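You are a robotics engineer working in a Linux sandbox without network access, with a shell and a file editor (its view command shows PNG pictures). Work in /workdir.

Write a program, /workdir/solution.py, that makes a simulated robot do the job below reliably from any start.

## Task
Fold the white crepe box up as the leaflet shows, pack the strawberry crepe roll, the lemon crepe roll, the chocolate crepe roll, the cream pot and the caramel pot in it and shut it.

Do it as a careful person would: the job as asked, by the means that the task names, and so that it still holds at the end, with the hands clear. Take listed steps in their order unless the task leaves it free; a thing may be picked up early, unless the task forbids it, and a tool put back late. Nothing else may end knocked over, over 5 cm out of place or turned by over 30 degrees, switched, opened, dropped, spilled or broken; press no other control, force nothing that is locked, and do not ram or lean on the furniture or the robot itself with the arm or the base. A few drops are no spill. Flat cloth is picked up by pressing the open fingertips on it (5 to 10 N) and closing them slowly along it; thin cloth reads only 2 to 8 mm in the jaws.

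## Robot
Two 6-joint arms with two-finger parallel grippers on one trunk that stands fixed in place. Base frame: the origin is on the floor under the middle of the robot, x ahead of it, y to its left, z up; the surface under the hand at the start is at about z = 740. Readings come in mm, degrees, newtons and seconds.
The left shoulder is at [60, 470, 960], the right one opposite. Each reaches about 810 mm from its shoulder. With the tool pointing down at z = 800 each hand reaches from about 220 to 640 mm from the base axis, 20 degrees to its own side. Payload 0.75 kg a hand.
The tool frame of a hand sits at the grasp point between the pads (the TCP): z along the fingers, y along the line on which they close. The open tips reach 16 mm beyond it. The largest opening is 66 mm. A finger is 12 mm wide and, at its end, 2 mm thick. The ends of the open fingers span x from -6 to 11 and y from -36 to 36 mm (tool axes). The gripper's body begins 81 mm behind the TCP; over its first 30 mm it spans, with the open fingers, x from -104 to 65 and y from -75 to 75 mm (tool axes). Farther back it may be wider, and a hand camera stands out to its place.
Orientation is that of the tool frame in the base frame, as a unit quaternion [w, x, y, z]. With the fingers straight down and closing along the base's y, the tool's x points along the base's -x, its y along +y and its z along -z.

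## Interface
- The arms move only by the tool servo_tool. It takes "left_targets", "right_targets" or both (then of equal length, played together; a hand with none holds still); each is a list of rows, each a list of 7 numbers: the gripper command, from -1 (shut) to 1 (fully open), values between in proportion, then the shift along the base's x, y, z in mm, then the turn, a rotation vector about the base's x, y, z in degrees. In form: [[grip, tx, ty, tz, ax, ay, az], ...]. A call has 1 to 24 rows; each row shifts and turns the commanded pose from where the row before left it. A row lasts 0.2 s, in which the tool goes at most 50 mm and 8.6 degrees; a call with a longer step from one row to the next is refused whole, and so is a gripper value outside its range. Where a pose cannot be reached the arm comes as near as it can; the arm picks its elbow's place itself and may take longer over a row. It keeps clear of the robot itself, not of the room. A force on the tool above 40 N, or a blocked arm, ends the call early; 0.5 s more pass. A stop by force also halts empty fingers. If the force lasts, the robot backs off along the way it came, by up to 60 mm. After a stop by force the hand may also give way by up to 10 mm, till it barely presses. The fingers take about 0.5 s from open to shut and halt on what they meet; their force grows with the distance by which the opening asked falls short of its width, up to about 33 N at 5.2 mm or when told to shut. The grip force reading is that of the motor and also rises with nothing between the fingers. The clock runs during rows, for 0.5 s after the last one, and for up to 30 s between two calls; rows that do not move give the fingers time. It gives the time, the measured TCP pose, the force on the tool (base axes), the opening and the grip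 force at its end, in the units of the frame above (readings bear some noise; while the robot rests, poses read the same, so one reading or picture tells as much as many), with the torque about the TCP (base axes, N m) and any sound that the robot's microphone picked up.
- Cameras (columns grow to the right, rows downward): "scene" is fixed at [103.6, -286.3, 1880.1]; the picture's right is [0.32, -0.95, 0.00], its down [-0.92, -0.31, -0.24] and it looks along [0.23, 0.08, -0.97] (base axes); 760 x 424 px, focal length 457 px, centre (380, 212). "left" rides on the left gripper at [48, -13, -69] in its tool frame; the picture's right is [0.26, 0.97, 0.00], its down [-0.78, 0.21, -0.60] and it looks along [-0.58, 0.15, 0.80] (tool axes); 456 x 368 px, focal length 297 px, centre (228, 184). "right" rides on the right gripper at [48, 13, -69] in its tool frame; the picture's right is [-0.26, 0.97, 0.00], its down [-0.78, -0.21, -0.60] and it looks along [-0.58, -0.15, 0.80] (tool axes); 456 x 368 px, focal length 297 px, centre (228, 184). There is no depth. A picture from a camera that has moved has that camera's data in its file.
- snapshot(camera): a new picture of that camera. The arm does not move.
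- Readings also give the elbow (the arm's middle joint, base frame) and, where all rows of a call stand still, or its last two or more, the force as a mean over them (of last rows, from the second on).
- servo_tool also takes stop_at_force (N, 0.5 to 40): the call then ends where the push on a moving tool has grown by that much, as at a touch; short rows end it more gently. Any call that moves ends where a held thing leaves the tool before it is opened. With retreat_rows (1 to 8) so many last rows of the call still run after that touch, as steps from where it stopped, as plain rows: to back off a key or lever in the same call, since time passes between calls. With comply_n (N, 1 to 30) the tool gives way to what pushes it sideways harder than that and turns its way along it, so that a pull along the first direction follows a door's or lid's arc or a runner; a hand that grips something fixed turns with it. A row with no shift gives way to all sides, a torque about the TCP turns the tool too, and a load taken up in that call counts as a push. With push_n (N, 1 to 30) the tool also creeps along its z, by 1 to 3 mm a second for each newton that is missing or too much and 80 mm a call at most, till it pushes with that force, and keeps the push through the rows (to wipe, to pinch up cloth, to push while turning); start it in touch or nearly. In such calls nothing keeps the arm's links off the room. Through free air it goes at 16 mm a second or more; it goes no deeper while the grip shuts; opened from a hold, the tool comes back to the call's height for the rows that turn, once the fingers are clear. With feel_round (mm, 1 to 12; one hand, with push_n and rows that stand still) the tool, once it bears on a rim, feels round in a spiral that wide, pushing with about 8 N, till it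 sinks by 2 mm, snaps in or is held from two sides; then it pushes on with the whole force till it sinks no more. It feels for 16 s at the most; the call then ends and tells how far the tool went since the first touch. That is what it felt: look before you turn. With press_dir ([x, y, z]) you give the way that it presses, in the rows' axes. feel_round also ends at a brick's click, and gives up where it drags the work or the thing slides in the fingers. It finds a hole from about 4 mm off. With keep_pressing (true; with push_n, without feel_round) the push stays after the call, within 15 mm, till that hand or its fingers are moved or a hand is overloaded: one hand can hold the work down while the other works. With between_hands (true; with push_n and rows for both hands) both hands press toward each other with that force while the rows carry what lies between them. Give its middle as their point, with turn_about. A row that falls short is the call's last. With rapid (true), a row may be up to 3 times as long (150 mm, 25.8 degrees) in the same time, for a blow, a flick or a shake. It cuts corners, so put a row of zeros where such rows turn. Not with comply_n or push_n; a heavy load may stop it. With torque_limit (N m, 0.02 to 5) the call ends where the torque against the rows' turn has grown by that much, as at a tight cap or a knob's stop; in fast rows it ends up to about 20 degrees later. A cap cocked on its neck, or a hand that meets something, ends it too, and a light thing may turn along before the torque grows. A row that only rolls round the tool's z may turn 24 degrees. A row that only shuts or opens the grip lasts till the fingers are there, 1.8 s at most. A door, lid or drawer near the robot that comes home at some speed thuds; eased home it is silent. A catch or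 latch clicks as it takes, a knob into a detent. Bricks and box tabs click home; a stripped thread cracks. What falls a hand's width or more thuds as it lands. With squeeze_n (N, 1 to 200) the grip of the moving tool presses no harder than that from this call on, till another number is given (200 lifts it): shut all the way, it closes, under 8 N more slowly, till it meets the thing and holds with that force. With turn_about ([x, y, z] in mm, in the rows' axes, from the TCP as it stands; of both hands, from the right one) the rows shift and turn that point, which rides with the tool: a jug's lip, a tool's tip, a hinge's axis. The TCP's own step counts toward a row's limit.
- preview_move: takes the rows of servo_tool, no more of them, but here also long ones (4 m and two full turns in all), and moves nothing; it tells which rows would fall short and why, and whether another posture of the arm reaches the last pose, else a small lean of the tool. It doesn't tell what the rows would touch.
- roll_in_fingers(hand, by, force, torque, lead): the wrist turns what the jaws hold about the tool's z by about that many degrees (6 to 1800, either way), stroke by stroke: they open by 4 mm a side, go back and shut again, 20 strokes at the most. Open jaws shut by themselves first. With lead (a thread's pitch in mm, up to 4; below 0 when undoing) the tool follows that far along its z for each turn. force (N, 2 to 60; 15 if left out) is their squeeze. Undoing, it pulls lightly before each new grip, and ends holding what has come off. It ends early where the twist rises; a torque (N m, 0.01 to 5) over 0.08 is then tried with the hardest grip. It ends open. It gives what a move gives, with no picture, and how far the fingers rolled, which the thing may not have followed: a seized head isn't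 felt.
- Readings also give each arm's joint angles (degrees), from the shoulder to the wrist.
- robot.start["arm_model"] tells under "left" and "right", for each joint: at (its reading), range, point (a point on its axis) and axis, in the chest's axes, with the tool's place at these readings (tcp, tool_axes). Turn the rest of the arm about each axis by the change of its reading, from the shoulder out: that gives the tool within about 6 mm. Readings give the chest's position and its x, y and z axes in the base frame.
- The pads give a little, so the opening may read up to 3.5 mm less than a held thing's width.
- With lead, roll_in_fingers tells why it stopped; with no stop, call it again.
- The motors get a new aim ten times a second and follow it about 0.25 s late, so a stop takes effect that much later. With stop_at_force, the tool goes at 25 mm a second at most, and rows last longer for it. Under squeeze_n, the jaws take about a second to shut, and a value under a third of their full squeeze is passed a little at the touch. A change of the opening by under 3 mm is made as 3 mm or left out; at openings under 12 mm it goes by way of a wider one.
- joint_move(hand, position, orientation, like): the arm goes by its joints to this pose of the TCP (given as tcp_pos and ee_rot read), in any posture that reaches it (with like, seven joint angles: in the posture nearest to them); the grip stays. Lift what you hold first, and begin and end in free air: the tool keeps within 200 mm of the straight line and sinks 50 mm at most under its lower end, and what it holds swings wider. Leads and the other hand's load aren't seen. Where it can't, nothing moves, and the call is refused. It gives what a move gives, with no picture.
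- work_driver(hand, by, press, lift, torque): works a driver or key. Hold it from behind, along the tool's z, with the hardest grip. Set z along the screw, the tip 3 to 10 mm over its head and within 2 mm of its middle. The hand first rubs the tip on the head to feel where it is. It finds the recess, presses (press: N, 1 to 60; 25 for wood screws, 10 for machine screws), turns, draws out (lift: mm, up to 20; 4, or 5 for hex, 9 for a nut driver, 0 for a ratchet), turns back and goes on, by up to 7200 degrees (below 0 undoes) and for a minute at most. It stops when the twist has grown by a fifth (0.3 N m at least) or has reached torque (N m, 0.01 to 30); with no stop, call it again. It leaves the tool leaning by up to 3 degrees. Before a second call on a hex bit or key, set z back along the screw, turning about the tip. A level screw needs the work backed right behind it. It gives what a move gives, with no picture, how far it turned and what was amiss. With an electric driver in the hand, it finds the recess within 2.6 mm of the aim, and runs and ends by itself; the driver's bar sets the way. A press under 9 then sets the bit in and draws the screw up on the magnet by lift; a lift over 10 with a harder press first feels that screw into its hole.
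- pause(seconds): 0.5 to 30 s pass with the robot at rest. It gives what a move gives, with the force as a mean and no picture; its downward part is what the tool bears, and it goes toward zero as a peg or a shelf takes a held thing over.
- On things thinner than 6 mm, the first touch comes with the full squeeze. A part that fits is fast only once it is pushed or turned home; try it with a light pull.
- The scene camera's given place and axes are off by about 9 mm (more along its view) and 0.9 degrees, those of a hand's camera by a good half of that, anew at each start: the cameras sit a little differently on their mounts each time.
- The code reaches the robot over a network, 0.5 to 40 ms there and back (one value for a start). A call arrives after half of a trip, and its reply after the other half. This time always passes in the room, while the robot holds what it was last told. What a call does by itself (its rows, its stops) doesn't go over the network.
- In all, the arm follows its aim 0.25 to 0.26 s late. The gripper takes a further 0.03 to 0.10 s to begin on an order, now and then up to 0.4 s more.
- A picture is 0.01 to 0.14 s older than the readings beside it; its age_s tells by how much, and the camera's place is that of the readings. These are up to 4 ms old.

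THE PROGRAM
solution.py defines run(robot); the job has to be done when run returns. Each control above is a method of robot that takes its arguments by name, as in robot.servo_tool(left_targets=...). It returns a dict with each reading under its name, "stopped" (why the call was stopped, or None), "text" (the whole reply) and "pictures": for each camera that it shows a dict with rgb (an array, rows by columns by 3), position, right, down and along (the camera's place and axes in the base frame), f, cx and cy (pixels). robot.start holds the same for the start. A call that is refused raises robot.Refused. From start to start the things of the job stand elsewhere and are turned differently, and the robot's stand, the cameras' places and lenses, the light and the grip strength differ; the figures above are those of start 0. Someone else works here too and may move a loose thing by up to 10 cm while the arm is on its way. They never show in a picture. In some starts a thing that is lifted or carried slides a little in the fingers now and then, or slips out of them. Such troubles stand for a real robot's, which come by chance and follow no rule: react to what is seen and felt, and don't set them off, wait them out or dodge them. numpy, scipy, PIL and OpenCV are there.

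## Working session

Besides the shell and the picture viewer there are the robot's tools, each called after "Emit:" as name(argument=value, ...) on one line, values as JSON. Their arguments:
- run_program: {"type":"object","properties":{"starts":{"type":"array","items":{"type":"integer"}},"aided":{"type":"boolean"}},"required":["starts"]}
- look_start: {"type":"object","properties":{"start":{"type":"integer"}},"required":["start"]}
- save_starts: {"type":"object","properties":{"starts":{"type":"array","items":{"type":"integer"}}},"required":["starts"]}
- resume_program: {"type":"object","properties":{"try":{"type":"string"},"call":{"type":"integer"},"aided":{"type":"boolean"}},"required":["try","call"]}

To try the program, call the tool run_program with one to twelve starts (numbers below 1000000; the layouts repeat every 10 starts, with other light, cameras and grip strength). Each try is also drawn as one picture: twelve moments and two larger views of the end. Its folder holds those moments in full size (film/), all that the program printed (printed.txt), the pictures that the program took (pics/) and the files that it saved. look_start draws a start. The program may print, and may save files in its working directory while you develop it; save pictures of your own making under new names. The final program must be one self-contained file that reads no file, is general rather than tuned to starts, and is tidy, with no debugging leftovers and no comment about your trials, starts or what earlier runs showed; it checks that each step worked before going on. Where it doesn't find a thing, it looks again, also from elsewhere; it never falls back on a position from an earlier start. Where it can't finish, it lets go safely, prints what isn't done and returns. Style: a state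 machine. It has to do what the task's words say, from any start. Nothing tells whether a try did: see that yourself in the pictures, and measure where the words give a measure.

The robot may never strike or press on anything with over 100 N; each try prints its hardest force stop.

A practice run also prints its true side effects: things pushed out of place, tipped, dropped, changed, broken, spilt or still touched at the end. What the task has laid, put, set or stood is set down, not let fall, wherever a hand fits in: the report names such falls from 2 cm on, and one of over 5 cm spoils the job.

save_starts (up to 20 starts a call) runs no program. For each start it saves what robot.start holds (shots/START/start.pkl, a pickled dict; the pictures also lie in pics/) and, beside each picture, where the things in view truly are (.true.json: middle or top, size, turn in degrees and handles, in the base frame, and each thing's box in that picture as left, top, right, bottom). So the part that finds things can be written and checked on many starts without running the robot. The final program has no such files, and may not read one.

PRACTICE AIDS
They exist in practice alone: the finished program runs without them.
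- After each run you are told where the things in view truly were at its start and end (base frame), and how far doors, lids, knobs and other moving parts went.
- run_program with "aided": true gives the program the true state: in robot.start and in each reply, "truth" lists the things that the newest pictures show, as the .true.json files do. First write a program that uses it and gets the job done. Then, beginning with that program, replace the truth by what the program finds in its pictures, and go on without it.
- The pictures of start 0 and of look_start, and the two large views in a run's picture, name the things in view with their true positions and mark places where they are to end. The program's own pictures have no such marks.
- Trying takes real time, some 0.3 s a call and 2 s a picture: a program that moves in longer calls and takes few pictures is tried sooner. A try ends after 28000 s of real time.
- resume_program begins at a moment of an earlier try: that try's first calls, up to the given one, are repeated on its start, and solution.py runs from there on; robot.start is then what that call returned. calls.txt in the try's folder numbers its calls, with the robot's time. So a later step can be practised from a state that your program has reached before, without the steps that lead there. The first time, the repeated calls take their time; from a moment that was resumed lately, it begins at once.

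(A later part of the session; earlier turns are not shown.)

```bash
cd /workdir; cat src/c_box* src/d_sight*
```

```text
# --------------------------------------------------------------------------------------- box

CARD = 3.2          # thickness of the card
NEAR, FAR = -1, 1   # the box's two sides, as the robot sees them

# Lightness and warmth, beyond the table's, of level card, upright card and cut edges, and what a crease takes off.
LIT, SHADE, CUT, SCORE = vec(.5, .24), vec(.08, .33), vec(-.3, .75), vec(.11, 0)


def both_halves(half):
    return half + [(-x, y) for x, y in reversed(half)]


class Panel:
    """One flat part of the blank.  The blank's x runs across it, its y toward the front wall."""

    def __init__(self, parent, hinge, outward, outline):
        self.parent = parent
        self.hinge, self.outward = vec(*hinge, 0), vec(*outward, 0)
        self.outline = np.array([(x, y, 0) for x, y in outline], float)
        self.solid = Solid([p + EZ * z for p in self.outline for z in (-CARD / 2, CARD / 2)])


def make_panels():
    panels = {
        'base': Panel(None, (0, 0), (0, 0), both_halves([(101.6, -106.5), (101.6, 106.5)])),
        'front': Panel('base', (0, 106.5), (0, 1), both_halves([(102.7, 106.5), (102.7, 159.7)])),
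        'rim': Panel('front', (0, 159.7), (0, 1), both_halves([(98.2, 159.7), (98.2, 166.3)])),
        'inner': Panel('rim', (0, 166.3), (0, 1), both_halves([(98, 166.3), (95.7, 216.6)])),
        'back': Panel('base', (0, -106.5), (0, -1), both_halves([(101.3, -106.5), (101.3, -159.8)])),
        'lid': Panel('back', (0, -159.8), (0, -1), both_halves([(97.2, -159.8), (97.2, -362.6)])),
        'flap': Panel('lid', (0, -362.6), (0, -1), both_halves([(92, -362.6), (80.5, -407)]))}
    ear = [(104.3, 103.1), (152.7, 103.1), (152.7, 142), (142.5, 162.2), (104.3, 162.2)]
    wing = [(97.2, 165.3), (105.6, 168), (112.2, 172), (119.8, 180), (125.6, 188), (132.4, 200),
            (140.6, 217), (140.6, 338), (97.2, 355.5)]
    for s in (NEAR, FAR):
        panels['side', s] = Panel('base', (101.6 * s, 0), (s, 0), [
            (x * s, y) for x, y in ((101.6, -103.1), (154.5, -103.1), (154.5, 103.1), (101.6, 103.1))])
        for name, end in (('front ear', 1), ('back ear', -1)):
            panels[name, s] = Panel(('side', s), (128.5 * s, 103.1 * end), (0, end),
                                    [(x * s, y * end) for x, y in ear])
        panels['wing', s] = Panel('lid', (97.2 * s, -260), (s, 0), [(x * s, -y) for x, y in wing])
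    return panels


PANELS = make_panels()
NAMES = list(PANELS)
INDEX = {name: i for i, name in enumerate(NAMES)}
WIDTH = {'side': 52.9, 'wing': 43.4, 'flap': 44.4, 'inner': 50.3}


def lineage(name):
    return [] if name is None else [name] + lineage(PANELS[name].parent)


# CARRIES[i, j]: turning panel i about its hinge moves panel j.
CARRIES = np.array([[a in lineage(b) for b in NAMES] for a in NAMES])


def carried(names):
    """Which panels these creases move."""
    return CARRIES[[INDEX[name] for name in names]].any(0)


SLOT_MIDDLE, SLOT_HALF = vec(56, 99.6), vec(18, 2.1)
LINE = 1.7          # half the width of the line that marks a crease


def trace_blank(step=7.0):
    """The panels' bounding planes, each with whether it is creased, and points along all edges and lines."""
    planes, lines = [], []
    for name, panel in PANELS.items():
        own = [(0, 0, s, -CARD / 2, 0) for s in (1, -1)]
        for a, b in zip(panel.outline, np.roll(panel.outline, -1, 0)):
            normal = unit(np.cross(b - a, EZ))
            normal *= np.sign(normal @ (a - panel.outline.mean(0)))
            creased = any(other.solid.distance((a + b) / 2 + normal / 2) < 0 for other in PANELS.values())
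            own.append((*normal, -normal @ a, creased))
            lines += [(name, a + shift, b + shift) for shift in (EZ * CARD / 2 - normal * LINE * creased, -EZ * CARD / 2)]
        planes.append(own + own[:1] * (11 - len(own)))
    for side, edge in product((NEAR, FAR), (-1, 1)):
        lines.append(('base', *(vec(*(SLOT_MIDDLE + SLOT_HALF * (end, edge)) * (side, 1), CARD / 2) for end in (-1, 1))))
    points = [(INDEX[name], a + (b - a) * (i + .5) / count, unit(b - a))
              for name, a, b in lines for count in [round(norm(b - a) / step)] for i in range(count)]
    return [np.array(planes, float).transpose(1, 0, 2)] + [np.array(column) for column in zip(*points)]


PLANES, EDGE_PANEL, EDGE_POINT, EDGE_TANGENT = trace_blank()
Hinge = namedtuple('Hinge', 'origin out up axis')
Hinge.__doc__ = """A crease: its middle, and its panel's direction and inner face's normal."""


class Box:
    """Where the box stands and how far each of its creases is folded."""

    def __init__(self, x=0.0, y=0.0, yaw=0.0):
        self.pose = vec(x, y, TABLE + CARD / 2, 0, 0, yaw)     # place, tilts about x and y, yaw
        self.angles = np.zeros(len(NAMES))

    def __getitem__(self, name):
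        return self.angles[INDEX[name]]

    def __setitem__(self, name, angle):
        self.angles[INDEX[name]] = angle

    def folded(self, angles):
        """A copy with some creases at other angles."""
        box = Box()
        box.pose, box.angles = self.pose.copy(), self.angles.copy()
        for name, angle in angles.items():
            box[name] = angle
        return box

    @property
    def axes(self):
        return turn([*self.pose[3:5], 0]) @ turn(self.pose[5] * EZ)

    def frames(self):
        """For each panel the (shift, rotation) that takes the flat blank's points to their places."""
        frames = {'base': (self.pose[:3].copy(), self.axes)}
        for name, panel in PANELS.items():
            if panel.parent:
                shift, R = frames[panel.parent]
                own = R @ turn(np.cross(panel.outward, EZ) * self[name])
                frames[name] = (shift + (R - own) @ panel.hinge, own)
        return frames

    def point(self, name, x, y, z=0.0):
        """Where a point of the flat blank is, z over the middle of this panel's card."""
        shift, R = self.frames()[name]
        return shift + R @ vec(x, y, z)

    def at(self, x, y, height=0.0):
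        """A place in the base's axes, at a height over the table."""
        return self.point('base', x, y, height - CARD / 2)

    def hinge(self, name, angle=None):
        shift, R = (self if angle is None else self.folded({name: angle})).frames()[name]
        out, up = R @ PANELS[name].outward, R[:, 2]
        return Hinge(shift + R @ PANELS[name].hinge, out, up, np.cross(out, up))

    def lip(self, name, angle):
        """The middle of the outer face's free edge, with the panel folded this far."""
        hinge = self.hinge(name, angle)
        return hinge.origin + hinge.out * WIDTH[name[0] if type(name) is tuple else name] - hinge.up * CARD / 2

    def solids(self):
        return [(PANELS[name].solid, *frame) for name, frame in self.frames().items()]

    def placing(self):
        """The frames as two arrays."""
        return [np.array(column) for column in zip(*self.frames().values())]

    def edges(self, which):
        """The places and directions of these edge points."""
        shifts, turns = (column[EDGE_PANEL[which]] for column in self.placing())
        return [shifts + np.einsum('nij,nj->ni', turns, EDGE_POINT[which]), np.einsum('nij,nj->ni', turns, EDGE_TANGENT[which])]

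    def tints(self, eye, rays):
        """How much lighter and warmer than the table it looks along each ray."""
        shifts, turns = self.placing()
        normals = np.einsum('pij,mpj->mpi', turns, PLANES[..., :3])
        heights = np.sum(normals * (eye - shifts), 2, keepdims=True) + PLANES[..., 3:4] + 1e-6
        nearness = (normals / -heights).astype(np.float32) @ rays.T.astype(np.float32)
        fronts = nearness + (heights < 0).astype(np.float32)
        enter, leave = fronts.min(0), (nearness - (heights > 0).astype(np.float32)).max(0)
        enter *= enter > np.maximum(leave, 0)
        each, panel = np.arange(len(rays)), enter.argmax(0)
        plane, met = fronts[:, panel, each].argmin(0), enter[panel, each]
        spot = np.einsum('ni,nij->nj', eye + rays / np.maximum(met, 1e-6)[:, None] - shifts[panel], turns[panel])
        own = PLANES[:, panel]
        line = (plane == 0) & np.any(own[..., 4] * (np.sum(own[..., :3] * spot, 2) + own[..., 3] > -LINE), 0)
        tints = SHADE + np.clip(normals[plane, panel, 2:], 0, 1) * (LIT - SHADE) - line[:, None] * SCORE
        tints[(plane > 1) & (own[plane, each, 4] == 0)] = CUT
        slot = np.all(np.abs(np.column_stack([np.abs(spot[:, 0]), spot[:, 1]]) - SLOT_MIDDLE) < SLOT_HALF, 1)
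        return tints * ((met > 0) & ~slot)[:, None]
# ------------------------------------------------------------------------------------- sight

def sample(image, places):
    """The image's values at an array of (column, row) places."""
    if not places.size:
        return np.zeros(places.shape[:-1] + image.shape[2:])
    flat = places.reshape(-1, places.shape[-2], 2).astype(np.float32)
    values = cv2.remap(image, flat[..., 0], flat[..., 1], cv2.INTER_LINEAR, borderMode=cv2.BORDER_REPLICATE)
    return values.reshape(places.shape[:-1] + image.shape[2:])


def hidden(solids, eye, points, margin=0.0):
    """Which points the solids hide from the eye."""
    covered = np.zeros(len(points), bool)
    for solid, origin, axes in solids:
        covered |= solid.hides((eye - origin) @ axes, (points - origin) @ axes, margin)
    return covered


def tint_image(rgb):
    """A picture's lightness and warmth."""
    rgb = rgb.astype(np.float32) + 25
    return np.dstack([np.log(rgb.mean(2)), 3 * cv2.GaussianBlur(np.log(rgb[..., 0] / rgb[..., 2]), (0, 0), .7)])


Outline = namedtuple('Outline', 'which points pixels across contrast')
Outline.__doc__ = """Edge points in a view: indices, places, pixels, normals and the change of tint across each."""


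class View:
    """One picture, with what is known of its camera's pose."""

    def __init__(self, robot, camera, scene_error):
        self.rgb, self.focal, self.centre, place, axes = robot.picture(camera)
        self.tints = tint_image(self.rgb)
        self.size = vec(*self.rgb.shape[1::-1])
        self.arm = next((arm for arm in robot.arms if arm.name == camera), None)
        self.slack = np.zeros(6)        # what is left of the camera's error in this picture alone
        self.given, self.error = (place, axes), scene_error
        self.width = 1.0                # how far, in pixels, an edge's two sides lie from it
        if self.arm:
            self.read = self.arm.read.copy()
            p, R = self.arm.chain(self.read)[:2]
            self.given, self.error, self.width = (R.T @ (place - p), R.T @ axes), self.arm.mount, 1.7
        self.others = sum((arm.solids() for arm in robot.arms if arm is not self.arm), STAND)
        self.update()
        self.mask()

    def mask(self):
        """Work out which parts of the picture the robot itself covers."""
        cells = np.dstack(np.meshgrid(*(np.arange(3, size + 3, 6) for size in self.size)))
        ends = self.eye + 4000 * self.rays(cells.reshape(-1, 2))
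        covered = hidden(self.others, self.eye, ends, 9)
        if self.arm:
            covered |= hidden(self.arm.solids()[len(BODY):-2], self.eye, ends, 3.5)
        self.clear = ~covered.reshape(cells.shape[:2])

    def update(self):
        """Work out the camera's pose, and how each unknown moves it: as (values, points, axes, slides)."""
        place, axes = self.given[0] + self.error[:3], turn(self.error[3:]) @ self.given[1]
        self.motions, R = [], np.eye(3)
        slides = np.arange(6) < 3
        if self.arm:
            p, R, points, directions = self.arm.chain(self.read + self.arm.offset)
            place, axes = p + R @ place, R @ axes
            self.motions.append((self.arm.offset, points, directions, np.zeros(6, bool)))
        self.eye, self.axes = place + self.slack[:3], turn(self.slack[3:]) @ axes
        self.motions += [(values, np.tile(self.eye, (6, 1)), np.vstack([frame.T, frame.T]), slides)
                         for values, frame in ((self.error, R), (self.slack, np.eye(3)))]

    def project(self, points):
        local = (points - self.eye) @ self.axes
        return local[..., :2] / np.maximum(local[..., 2:], 5) * self.focal + self.centre

    def rays(self, pixels):
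        return np.concatenate([(pixels - self.centre) / self.focal, np.ones_like(pixels[..., :1])], -1) @ self.axes.T

    def ground(self, pixels, height):
        """The points at a height that these pixels show."""
        rays = self.rays(pixels)
        return self.eye + rays * (height - self.eye[2]) / rays[..., 2:]

    def shows(self, pixels):
        """Which of these pixels lie in the picture and not on the robot."""
        cells = (pixels.clip(0, self.size - 1) / 6).astype(int)
        return np.all((pixels > 2) & (pixels < self.size - 3), -1) & self.clear[cells[..., 1], cells[..., 0]]

    def sees(self, points):
        return self.shows(self.project(points)) & ((points - self.eye) @ self.axes[:, 2] > 25)

    def colours(self, points):
        """The colours of those of these points that are in view."""
        columns, rows = self.project(points[self.sees(points)]).round().astype(int).T
        return self.rgb[rows, columns]

    def outline(self, box, panels=None, beyond=0):
        """The edges of the box that this view should show, and those so many pixels beyond its border."""
        which = np.arange(len(EDGE_PANEL)) if panels is None else np.nonzero(panels[EDGE_PANEL])[0]
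        points, tangents = box.edges(which)
        pixels = self.project(points)
        keep = self.shows(pixels) | np.all(np.abs(pixels - self.size / 2) < self.size / 2 + beyond, 1) & (beyond > 0)
        keep &= (points - self.eye) @ self.axes[:, 2] > 25
        which, points, pixels = which[keep], points[keep], pixels[keep]
        along = self.project(points + tangents[keep]) - pixels
        across = along[:, ::-1] * vec(1, -1) / (np.linalg.norm(along, axis=1, keepdims=True) + 1e-9)
        sides = box.tints(self.eye, self.rays(np.vstack([pixels - across * self.width / 2, pixels + across * self.width / 2])))
        contrast = sides[:len(which)] - sides[len(which):]
        keep = np.linalg.norm(contrast, axis=1) > (.1 if self.arm else .15)
        return Outline(*(column[keep] for column in (which, points, pixels, across, contrast)))

    def steps(self, outline, pixels):
        """How much the tint changes, in the way that it should, if the edges lie at these pixels."""
        side = outline.across * self.width
        change = sample(self.tints, pixels - side) - sample(self.tints, pixels + side)
        return np.sum(change * outline.contrast, -1) / np.linalg.norm(outline.contrast, axis=1)

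    def match(self, box, span, panels=None):
        """Look for the box's edges within span pixels: indices, found pixels, normals and weights."""
        outline = self.outline(box, panels)
        offsets = np.linspace(-span, span, 25)
        steps = self.steps(outline, outline.pixels + outline.across * offsets[:, None, None])
        best = (np.minimum(steps, .25 + .2 * steps) * (1 - .4 * (offsets[:, None] / span) ** 2)).argmax(0)
        weights = np.clip(steps.max(0) / .25, 0, 1) ** 2 * (best > 0) * (best < len(offsets) - 1)
        return outline.which, outline.pixels + outline.across * offsets[best, None], outline.across, weights

    def support(self, box, panels=None, span=1.0):
        """For each edge point in view, how far the picture bears it out (0 to 1), and how much that counts."""
        outline = self.outline(box, panels)
        expected = np.minimum(np.linalg.norm(outline.contrast, axis=1), .45)
        offsets = np.linspace(-span, span, 5)[:, None, None] * self.width
        steps = self.steps(outline, outline.pixels + outline.across * offsets).max(0)
        return np.clip(2 * steps / expected, 0, 1), expected / .45

    def agreement(self, box, panels=None):
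        """How well the picture bears the box out, from 0 to 1."""
        support, weights = self.support(box, panels)
        return support @ weights / (weights.sum() + 2)


def merit(views, box, panels=None, span=1.0):
    """By how much the edges that the views bear out outnumber those that they don't."""
    supports = [(view.support(box, panels, span), 3 if view.arm else 1) for view in views]
    return sum((support - .5) @ weights * worth for (support, weights), worth in supports)


def box_motions(box):
    """How the box's pose and its creases move its points, as in View.motions."""
    frames = box.frames()
    hinges = [(shift + R @ PANELS[name].hinge, R @ np.cross(PANELS[name].outward, EZ))
              for name, (shift, R) in ((name, frames[name]) for name in NAMES)]
    return [(box.pose, np.tile(box.pose[:3], (6, 1)), np.vstack([np.eye(3)] * 2), np.arange(6) < 3),
            (box.angles, *map(np.array, zip(*hinges)), np.zeros(len(NAMES), bool))]


def fit(views, box, unknowns, spans=(8, 5, 3, 2.5), panels=None):
    """Adjust the unknowns, each (array, expected values, spreads), till the box's edges fit the views."""
    ends = np.cumsum([len(values) for values, _, _ in unknowns])
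    columns = {id(values): slice(end - len(values), end) for (values, _, _), end in zip(unknowns, ends)}
    expected = np.concatenate([np.broadcast_to(mean, len(values)) for values, mean, _ in unknowns])
    firmness = np.concatenate([np.broadcast_to(spread, len(values)) for values, _, spread in unknowns]) ** -2.0
    for span in spans:
        matches = [view.match(box, span if view.arm else max(2, span / 2), panels) for view in views]
        for _ in range(2):
            normal = np.diag(firmness)
            slope = firmness * (np.concatenate([values for values, _, _ in unknowns]) - expected)
            own_motions = box_motions(box)
            for view, (which, found, across, trust) in zip(views, matches):
                points = box.edges(which)[0]
                local = (points - view.eye) @ view.axes
                misses = np.sum((view.project(points) - found) * across, 1)
                pull = np.column_stack([across, -np.sum(across * local[:, :2], 1) / local[:, 2]])
                pull = pull * view.focal / local[:, 2:] @ view.axes.T
                rates = np.zeros((len(which), ends[-1]))
                for sign, motions in ((-1, view.motions), (1, own_motions)):
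                    for values, origins, axes, slides in motions:
                        if id(values) in columns:
                            spin = np.cross(points, pull) @ axes.T - pull @ np.cross(axes, origins).T
                            rate = np.where(slides, pull @ axes.T, np.radians(spin))
                            if values is box.angles:
                                rate *= CARRIES[:, EDGE_PANEL[which]].T
                            rates[:, columns[id(values)]] = sign * rate
                weights = .5 * trust / view.width ** 2 / (1 + (misses / max(.7, span / 4)) ** 2)
                normal += rates.T @ (rates * weights[:, None])
                slope += rates.T @ (misses * weights)
            step = np.linalg.solve(normal, slope)
            for values, _, _ in unknowns:
                values -= step[columns[id(values)]]
            for view in views:
                view.update()


def blurred(view, blur):
    """The same view, made to show its edges from farther off."""
    soft = copy(view)
    soft.tints = cv2.GaussianBlur(view.tints, (0, 0), blur)
    return soft


def thinned(outline, most=130):
    return Outline(*(column[np.linspace(0, len(column) - 1, min(most, len(column))).astype(int)] for column in outline))


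def grid(reach, step):
    """Level shifts up to this reach, row by row."""
    ticks = np.arange(-(reach // step), reach // step + 1) * step
    return np.array([(x, y, 0) for x in ticks for y in ticks])


def rate_places(soft, box, yaw, shifts, panels=None):
    """How well the box, at this yaw, fits a blurred view at each shift."""
    trial = box.folded({})
    trial.pose[5] = yaw
    outline = thinned(soft.outline(trial, panels, 200 if shifts.max() > 50 else 0))
    pixels = soft.project(outline.points + shifts[:, None])
    return np.sum(np.clip(soft.steps(outline, pixels) / .13, -.3, 1) * soft.shows(pixels), 1) / (len(outline.which) + 5)


def search(views, box, yaws, reach, step, panels=None):
    """The poses within reach at which the box, as it is folded, fits the views better than near by.  The best is first."""
    shifts, total = grid(reach, step), 0
    for view in views:
        soft = blurred(view, step / (1.6 if view.arm else 6))
        total += np.array([rate_places(soft, box, yaw, shifts, panels) for yaw in yaws])
    cube = total.reshape(len(yaws), 2 * (reach // step) + 1, -1)
    rows, columns = np.nonzero((cube == ndimage.maximum_filter(cube, 3)).reshape(total.shape))
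    order = np.argsort(-total[rows, columns])[:4]
    return [np.r_[box.pose[:3] + shifts[column], 0, 0, yaws[row]] for row, column in zip(rows[order], columns[order])]


def common_place(views, box, reach=120, step=4):
    """The shift of the box on which these views, each some 15 mm and 3 degrees off, agree best."""
    shifts, yaws, total = grid(reach, step), box.pose[5] + np.arange(-9, 10, 3), 0
    for view in views:
        soft = blurred(view, 3)
        scores = np.array([rate_places(soft, box, yaw, shifts) for yaw in yaws]).clip(0)
        total += ndimage.maximum_filter(scores.reshape(len(yaws), 2 * (reach // step) + 1, -1) ** 2, (3, 9, 9))
    total = ndimage.gaussian_filter(total, (.7, 2, 2)).reshape(len(yaws), -1)
    return shifts[total.max(0).argmax()]


def align(view, box, reach):
    """Turn a hand's view, by its slack and within reach pixels, till the box's edges roughly fit."""
    soft = blurred(view, 2)
    shifts = np.array(list(product(range(-reach, reach + 1, 3), repeat=2)), float)
    start, best = view.axes.copy(), (-np.inf, view.slack[3:].copy())
    for roll in np.arange(-6, 6.1, 1.5):
        view.slack[3:] = start[:, 2] * roll
        view.update()
        outline = thinned(view.outline(box, beyond=reach))
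        pixels = outline.pixels + shifts[:, None]
        scores = np.sum(np.clip(soft.steps(outline, pixels), -.06, .2) * view.shows(pixels), 1)
        scores *= 1 - .1 * np.sum(shifts ** 2, 1) / reach ** 2
        if scores.max() > best[0]:
            du, dv = np.degrees(shifts[scores.argmax()] / view.focal) * .85
            best = (scores.max(), start @ vec(dv, -du, roll))
    view.slack[3:] = best[1]
    view.update()
```

```bash
cd /workdir; cat src/e_goods* src/f_cell*
```

```text
# ------------------------------------------------------------------------------------- goods

TALL = 21.0         # the height of rolls and pots


class Item:
    """A roll or a pot: its size, its colour (ranges of hue, saturation and value) and where it lies."""

    def __init__(self, name, length, width, hues, saturations, values=(.25, 9)):
        self.name, self.length, self.width = name, length, width
        self.colour = (hues, saturations, values)
        self.round = length == width
        self.place, self.yaw = None, 0.0
        self.seen = None        # its place and yaw as a hand's camera last showed them
        self.berth = None       # its x, y and yaw in the box's axes, once it is packed
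        self.absent = []        # places where a hand's camera has shown that it is not

    def spine(self, place, yaw):
        """Points along its middle; it reaches half its width from them."""
        reach = (self.length - self.width) / 2
        return place + np.linspace(-reach, reach, 5)[:, None] * vec(cos(yaw), sin(yaw), 0)

    def template(self, yaw, step, smear):
        """Weights that answer, on a chart, to its body, to the ring round it and to its ends."""
        ticks = np.arange(-(count := int((self.length / 2 + 16 + norm(smear)) / step)), count + 1) * step
        points = np.dstack(np.meshgrid(ticks, ticks, indexing='ij'))
        along, across = (np.array([(points + smear * t) @ axis for t in np.linspace(-1, 1, 5)])
                         for axis in (vec(cos(yaw), sin(yaw)), vec(-sin(yaw), cos(yaw))))
        beyond = np.maximum(np.abs(along) - (self.length - self.width) / 2, 0)
        outside = np.hypot(beyond, across).min(0) - self.width / 2 - 2
        body = np.clip(-outside / 8, 0, 1)
        ring = np.clip(1 - np.abs(outside - 7) / 7, 0, 1)
        ends = body * (np.abs(along[2]) > self.length / 2 - 22)
        return [(weights / weights.sum()).astype(np.float32) for weights in (body, ring, ends)]


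def make_items():
    return [Item('strawberry crepe roll', 120, 32, (-15, 14), (.25, 1)),
            Item('lemon crepe roll', 120, 32, (41, 60), (.4, 1)),
            Item('chocolate crepe roll', 120, 32, (12, 29), (.12, .95), (.12, 1.7)),
            Item('cream pot', 43, 43, (205, 245), (.14, 1)),
            Item('caramel pot', 43, 43, (23, 35), (.64, 1), (.55, 9))]


PASTRY = ((27, 42), (.28, .74), (.45, 9))       # the colour of a roll's bare ends


class Chart:
    """A picture redrawn as a map of a level plane, its colours taken relative to the table's grey."""

    def __init__(self, view, grey, middle, half, step):
        self.step = step
        x, y = np.meshgrid(*(np.arange(-size, size + 1, step) for size in half), indexing='ij')
        self.points = middle + np.dstack([x, y, np.zeros_like(x)])
        self.seen = view.sees(self.points)
        self.smear = (middle - view.eye)[:2] / (view.eye - middle)[2] * TALL * .3      # seen aslant, a thing covers more ground
        rgb = cv2.GaussianBlur((view.rgb / grey).astype(np.float32), (0, 0), 1.5 if view.arm else .5)
        self.hsv = cv2.cvtColor(sample(rgb, view.project(self.points)), cv2.COLOR_RGB2HSV)
        self.hsv[..., 0] = (self.hsv[..., 0] + 60) % 360 - 60

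    def coloured(self, colour):
        low, high = np.transpose(colour)
        return np.all((self.hsv >= low) & (self.hsv <= high), -1) & self.seen

    def at(self, image, points):
        """The values, at these points, of an image that is laid out like the chart."""
        return sample(image.astype(np.float32), ((points - self.points[0, 0]) / self.step)[None, :, 1::-1])[0]

    def find(self, item, least, absent=()):
        """Where the item lies, as (place, yaw), or None if it isn't on the chart."""
        own = self.coloured(item.colour)
        for place in absent:
            own &= np.linalg.norm(self.points - place, axis=2) > 45
        bare = own if item.round else self.coloured(PASTRY)
        whole = cv2.morphologyEx((own | bare).astype(np.float32), cv2.MORPH_CLOSE, np.ones((int(12 / self.step) | 1,) * 2))
        whole += .3 * ~self.seen

        def best(yaw):
            body, ring, ends = item.template(yaw, self.step, self.smear)
            scores = cv2.filter2D(whole, -1, body - ring)
            for image, weights in ((own, body), (bare, ends)):
                scores *= np.minimum(cv2.filter2D(image.astype(np.float32), -1, weights, borderType=cv2.BORDER_CONSTANT) / .3, 1)
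            return scores.max(), yaw, np.unravel_index(scores.argmax(), scores.shape)

        score, yaw, cell = max(map(best, [0] if item.round else range(0, 180, 12)))
        if not item.round:
            score, yaw, cell = max(map(best, range(yaw - 8, yaw + 9, 2)))
        self.score = score
        return (self.points[cell].copy(), float(yaw)) if score > least else None

    def bare(self, seeds):
        """Where bare table is: the smooth grey stretches that these points lie on."""
        smooth = cv2.GaussianBlur(np.log(self.hsv[..., 2] + .15), (0, 0), 1.2)
        rough = np.hypot(cv2.Sobel(smooth, cv2.CV_32F, 1, 0), cv2.Sobel(smooth, cv2.CV_32F, 0, 1)) / 8 / self.step
        plain = (rough < .0065) & (self.hsv[..., 1] < .14) & (self.hsv[..., 2] > .42) & (self.hsv[..., 2] < 1.7) & self.seen
        plain = cv2.morphologyEx(plain.astype(np.uint8), cv2.MORPH_OPEN, np.ones((7, 7)))
        labels = cv2.connectedComponents(plain)[1]
        cells = np.round((seeds - self.points[0, 0])[:, :2] / self.step).astype(int).clip(0, np.array(plain.shape) - 1)
        return np.isin(labels, labels[tuple(cells.T)]) & (labels > 0)
# ---------------------------------------------------------------------------- the work place

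CLEAR_X = 480.0     # up to here nothing tall stands on the table
STILL = 0.01        # the spread of something that is taken as known


def leaning(arm, away, outward, closing):
    """Tool axes with the hand leaning away from the robot and out to its own side."""
    lean = vec(np.tan(np.radians(away)), np.tan(np.radians(outward)) * arm.side, 1)
    return tool_axes(-lean, closing)


def drawn_in(target):
    """The same Way, but no farther out than where the table is clear of tall things."""
    return target._replace(p=np.minimum(target.p, vec(CLEAR_X, np.inf, np.inf)))


def between(name, low, high):
    """Guesses at a crease's angle."""
    return [{name: angle} for angle in np.arange(low, high + .1, 2)]


def free_pose(box, shift):
    """The box's pose on the table, as an unknown for a fit."""
    return box.pose, box.pose.copy(), vec(shift, shift, STILL, STILL, STILL, shift / 3)


def off_blank(points, poses):
    """How far these points lie outside the flat blank at any of these poses."""
    distances = []
    for pose in poses:
        local = (points - pose[:3]) @ turn(pose[5] * EZ)
        distances.append(np.maximum(np.abs(local[..., 0]) - 155, np.abs(local[..., 1] + 93.5) - 313.5))
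    return np.min(distances, 0)


class Cell:
    """The robot with what it knows of the box, and the moves that all steps share."""

    def __init__(self, link):
        self.robot = Robot(link)
        self.box = Box(400, 0)
        self.unsure = []        # lists of guesses at the creases' angles, for the next pictures to choose from
        self.scene_error = np.zeros(6)
        self.setbacks = 0       # how often the present state has gone wrong
        self.load = None        # the arm that carries an item, and its TCP's height at the table
        self.greys = {}         # the table's colour in each camera

    @property
    def left(self):
        return self.robot.left

    @property
    def right(self):
        return self.robot.right

    def view(self, camera):
        return View(self.robot, getattr(camera, 'name', camera), self.scene_error)

    def choose_rests(self):
        """Find for each arm the pose in which it hides least of the table from the scene camera."""
        eye = self.view('scene').eye
        spots = np.array([(x, y, TABLE) for x in range(260, 720, 30) for y in range(-600, 601, 30)])
        weights = np.where((spots[:, 0] < 560) & (np.abs(spots[:, 1]) < 400), 3, 1)
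        for arm in self.robot.arms:
            def cost(rest):
                return weights @ hidden(arm.solids(arm.reach(rest)), eye, spots, 9) + norm(rest.p - vec(400, 0, 850)) / 20

            turns = [turn(angle * arm.side * EZ) for angle in range(-90, 46, 15)]
            arm.rest = min((Way(arm.shoulder + R @ vec(radius, 0, height), R @ DOWN, OPEN)
                            for R in turns for radius, height in ((230, 60), (160, 20), (200, 150))), key=cost)

    def park(self, *arms):
        """Take the hands up and out of the scene camera's view."""
        away = {arm: arm.rest for arm in arms or self.robot.arms if norm(arm.aimed().p - arm.rest.p) > 15}
        if away:
            self.robot.swing(away)

    def find_blank(self):
        """Find the flat blank in the scene camera's view; after a setback the hands' cameras help.  Gives that view."""
        scene, self.box = self.view('scene'), Box(430, 0)
        views = [scene] + (self.look_round() if self.setbacks else [])
        self.box.pose = search(views, self.box, [*range(-48, 49, 3), *range(132, 229, 3)], 230, 9)[0]
        self.box.pose = search([scene], self.box, self.box.pose[5] + np.arange(-4, 5, 2), 60, 4)[0]
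        fit([scene], self.box, [free_pose(self.box, 20)], (8, 5, 3))
        if scene.agreement(self.box) < .5:
            raise Trouble('the flat box is not to be seen')
        return scene

    def look_round(self):
        """Pictures of the table from both hands' cameras, in many postures."""
        views = []
        for x, y, z, away, outward, roll in (
                (370, 190, 980, 0, 0, 0), (400, 170, 880, 0, 0, 73), (330, 200, 850, 0, 45, 0), (450, 150, 850, -20, 25, 0),
                (480, 250, 860, -40, 10, -90), (400, 250, 880, 0, 0, -90), (330, 250, 860, 40, 10, -90)):
            self.robot.swing({arm: Way(vec(x, y * arm.side, z), leaning(arm, away, outward, turn(EZ * roll * arm.side) @ EY))
                              for arm in self.robot.arms})
            self.robot.wait(.5)
            views += [self.view(arm) for arm in self.robot.arms]
        return views

    def calibrate(self, scene):
        """Learn the joints' and cameras' errors, and the table's colour, from pictures of the flat blank."""
        box, arms, taken, views = self.box, self.robot.arms, [scene], self.look_round()
        scene_error = (self.scene_error, 0, vec(9, 9, 12, .9, .9, .9))

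        def adjust(spans):
            unknowns = [(box.pose, vec(0, 0, TABLE + CARD / 2, 0, 0, 0), vec(1e4, 1e4, STILL, STILL, STILL, 1e4)), scene_error]
            for arm in arms:
                unknowns += [(arm.offset, 0, vec(1.2, .6, .6, 2.5, 2, 2.5)), (arm.mount, 0, vec(6, 6, 6, .45, .45, .45))]
            fit(taken, box, unknowns + [(view.slack, 0, vec(.7, .7, .7, .15, .15, .15)) for view in taken[1:]], spans)

        def prepare(view, reach):
            view.slack[:] = 0
            view.update()
            align(view, box, reach)
            fit([view], box, [(view.slack, 0, vec(10, 10, 10, 3, 3, 3))], (12, 8, 5, 3))
            support, weights = view.support(box)
            return (support - .7) @ weights

        before = [arm.offset.copy() for arm in arms]
        shift = common_place(views, box)
        box.pose[:3] += shift
        self.scene_error[:3] += shift
        scene.update()
        for reach, most in ((60, 2), (45, 4), (45, 8), (30, 8)):
            merits = {view: prepare(view, reach) for view in views if view not in taken}
            taken += [view for view in sorted(merits, key=merits.get, reverse=True)[:most] if merits[view] > 0]
            adjust((5, 4, 3))
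            scene.mask()
            fit([scene], box, [scene_error], (16, 10, 6))
            taken[1:] = [view for view in taken[1:] if view.agreement(box) > .7]
        adjust((4, 3))
        for arm, offset in zip(arms, before):
            arm.aim = arm.aim + arm.offset - offset
        if scene.agreement(box) < .6 or min(sum(view.arm is arm for view in taken) for arm in arms) < 3:
            raise Trouble('the pictures of the flat box do not agree')
        spots = vec(430, 0, TABLE) + grid(480, 10) * vec(.27, 1, 0)
        spots = spots[off_blank(spots, [box.pose]) > 15]
        for camera in (None, *arms):
            self.greys[camera] = np.median(np.vstack([view.colours(spots) for view in (scene, *views) if view.arm is camera]), 0)
        return taken

    def look(self, *arms):
        """Bring the box up to date from the scene camera and these hands' cameras.  Gives the scene view."""
        views = [self.view(camera) for camera in ('scene', *arms)]
        self.update(views)
        return views[0]

    def likely_poses(self, views, panels):
        """Where the box may be, going by these panels: first near where it was, then farther off."""
        box = self.box.folded({})
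        near = lambda: search(views, box, box.pose[5] + np.arange(-4, 5, 2), 16, 4, panels)
        first, *others = near()
        yield from (first, box.pose, *others[:2])
        for box.pose in search(views[:1], box, box.pose[5] + np.arange(-45, 46, 3), 140, 7, panels)[:3]:
            yield near()[0]

    def refine(self, views, pose, sure):
        """The box as it fits the views from this pose on, with its unsure creases as they bear out best."""
        box = self.box.folded({})
        box.pose[:], spreads = pose, np.where((np.abs(box.angles) > 1) & (len(views) > 1), 1, STILL)
        for view in views:
            view.slack[:] = 0
            view.update()
        slack = [(view.slack, 0, vec(.5, .5, .5, .12, .12, .12) * (1 if view.arm else vec(3, 3, 3, .2, .2, .8)))
                 for view in views if views[1:]]
        fit(views, box, [free_pose(box, 5)] + slack, (8, 5), sure)
        for guesses in self.unsure:
            box = box.folded(max(guesses, key=lambda angles: merit(views, box.folded(angles), carried(angles), 1.3)))
            spreads[[INDEX[name] for name in guesses[0]]] = 10 / len(guesses[0])
        fit(views, box, [free_pose(box, 5), (box.angles, box.angles.copy(), spreads)] + slack, (6, 4, 3))
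        return box

    def update(self, views):
        """Fit the box to the views, of which the first is the scene camera's."""
        sure, trials = ~carried(name for guesses in self.unsure for name in guesses[0]), []
        for pose in self.likely_poses(views, sure):
            box = self.refine(views, pose, sure)
            agreements = [view.agreement(box) for view in views]
            trials.append((merit(views, box) - norm(box.pose - self.box.pose) / 8, max(agreements), box))
            if agreements[0] > .8 and min(agreements) > .7:
                break
        _, agreement, box = max(trials, key=lambda trial: trial[0])
        if agreement < .6:
            raise Trouble('the box is not to be seen')
        self.box.pose[:], self.box.angles[:], self.unsure = box.pose, box.angles, []

    def rise(self, *arms, by=60, grip=None):
        self.robot.move({arm: Way(arm.aimed().p + EZ * by, arm.aimed().R, grip) for arm in arms})

    def drag(self, goal):
        """Slide the box to a pose, with a fingertip of each hand pressing on it."""
        robot, start = self.robot, self.box.pose.copy()
        choices = {self.left: product((0, -50, 50), (104.5,), (57.5,), (-5, 12)) if self.box['front'] > 80 else
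                   product((0, -45, 45), (30, 65, -10), (CARD,), (-5, 12)),
                   self.right: product((0, 50, -50), (-260, -210, -310), (CARD,), (-5, 12))}

        def at(arm, spot, t, height, push=None):
            box, (x, y, z, away) = self.box.folded({}), spot
            box.pose = start + (goal - start) * t
            return way(box.at(x, y, z + height), leaning(arm, away, 20, EY), grip=0, push=push)

        def unease(arm, spot):
            ends = [at(arm, spot, t, height) for t in (0, 1) for height in (0, 90)]
            joints = [arm.reach(end) for end in ends]
            if any(q is None for q in joints):
                return np.inf
            least = np.min(joints[::2], 0)
            return max(0, 45 - least[2]) + max(0, 28 - least[4]) + max(0, 310 - ends[0].p[0]) / 2

        spots = {arm: min(choices[arm], key=lambda spot: unease(arm, spot)) for arm in robot.arms}
        robot.swing({arm: at(arm, spots[arm], 0, 90) for arm in spots})
        self.look(self.left)
        start = self.box.pose.copy()
        robot.move({arm: at(arm, spots[arm], 0, 12) for arm in spots})
        robot.settle(*spots, within=1.5)
        robot.move({arm: at(arm, spots[arm], 0, -3, -8 * EZ) for arm in spots}, speed=5)
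        paths, pushes = {}, {}
        for arm, spot in spots.items():
            height = arm.pose().p[2] - at(arm, spot, 0, 0).p[2] - 1
            pushes[arm] = 1.5 * unit(at(arm, spot, 1, 0).p - at(arm, spot, 0, 0).p + 1e-6) - 10 * EZ
            paths[arm] = [at(arm, spot, t, height, pushes[arm]) for t in np.linspace(.2, 1, 5)]
        robot.move(paths, speed=8)
        for _ in range(3):
            misses = {arm: (paths[arm][-1].p - arm.pose().p) * vec(1, 1, 0) for arm in spots}
            self.note(self.right, [], 'drag %s' % np.round(list(misses.values()))[:, :2].ravel())
            if max(map(norm, misses.values())) < 5:
                break
            robot.move({arm: Way(arm.aimed().p + .8 * misses[arm], arm.aimed().R, push=pushes[arm]) for arm in spots}, speed=4)
        miss = np.mean([paths[arm][-1].p - arm.pose().p for arm in spots], 0)
        robot.move({arm: Way(arm.pose().p + EZ * 4, arm.aimed().R) for arm in spots}, speed=4)
        self.rise(*spots, by=90, grip=OPEN)
        self.box.pose = goal - np.r_[miss[:2], 0, 0, 0, 0]
        self.look(*spots)

    def let_go(self):
        """Set down what is carried, open the hands and draw them back from wherever they are."""
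        if self.load:
            (arm, height), self.load = self.load, None
            p, R = arm.pose()[:2]
            if arm.opening > 15:
                with suppress(Trouble):
                    self.robot.move({arm: Way(vec(*p[:2], height + 2), R)}, speed=5, stop_at_force=12)
        for arm in self.robot.arms:
            p, R = arm.pose()[:2]
            try:
                self.robot.move({arm: Way(p + EZ, R, min(OPEN, arm.opening + 16))}, hold=3, squeeze_n=200)
                if p[2] < TABLE + 200:
                    self.robot.move({arm: Way(p - 60 * R[:, 2], R)}, speed=12)
                    self.robot.move({arm: drawn_in(Way(p - 60 * R[:, 2] + 70 * EZ, R))})
            except Trouble:
                self.robot.play({arm: [(arm.aim + vec(0, -12, 0, 0, 0, 0), arm.grip, ZERO)]})

    def note(self, arm, name, tag):
        pass
```

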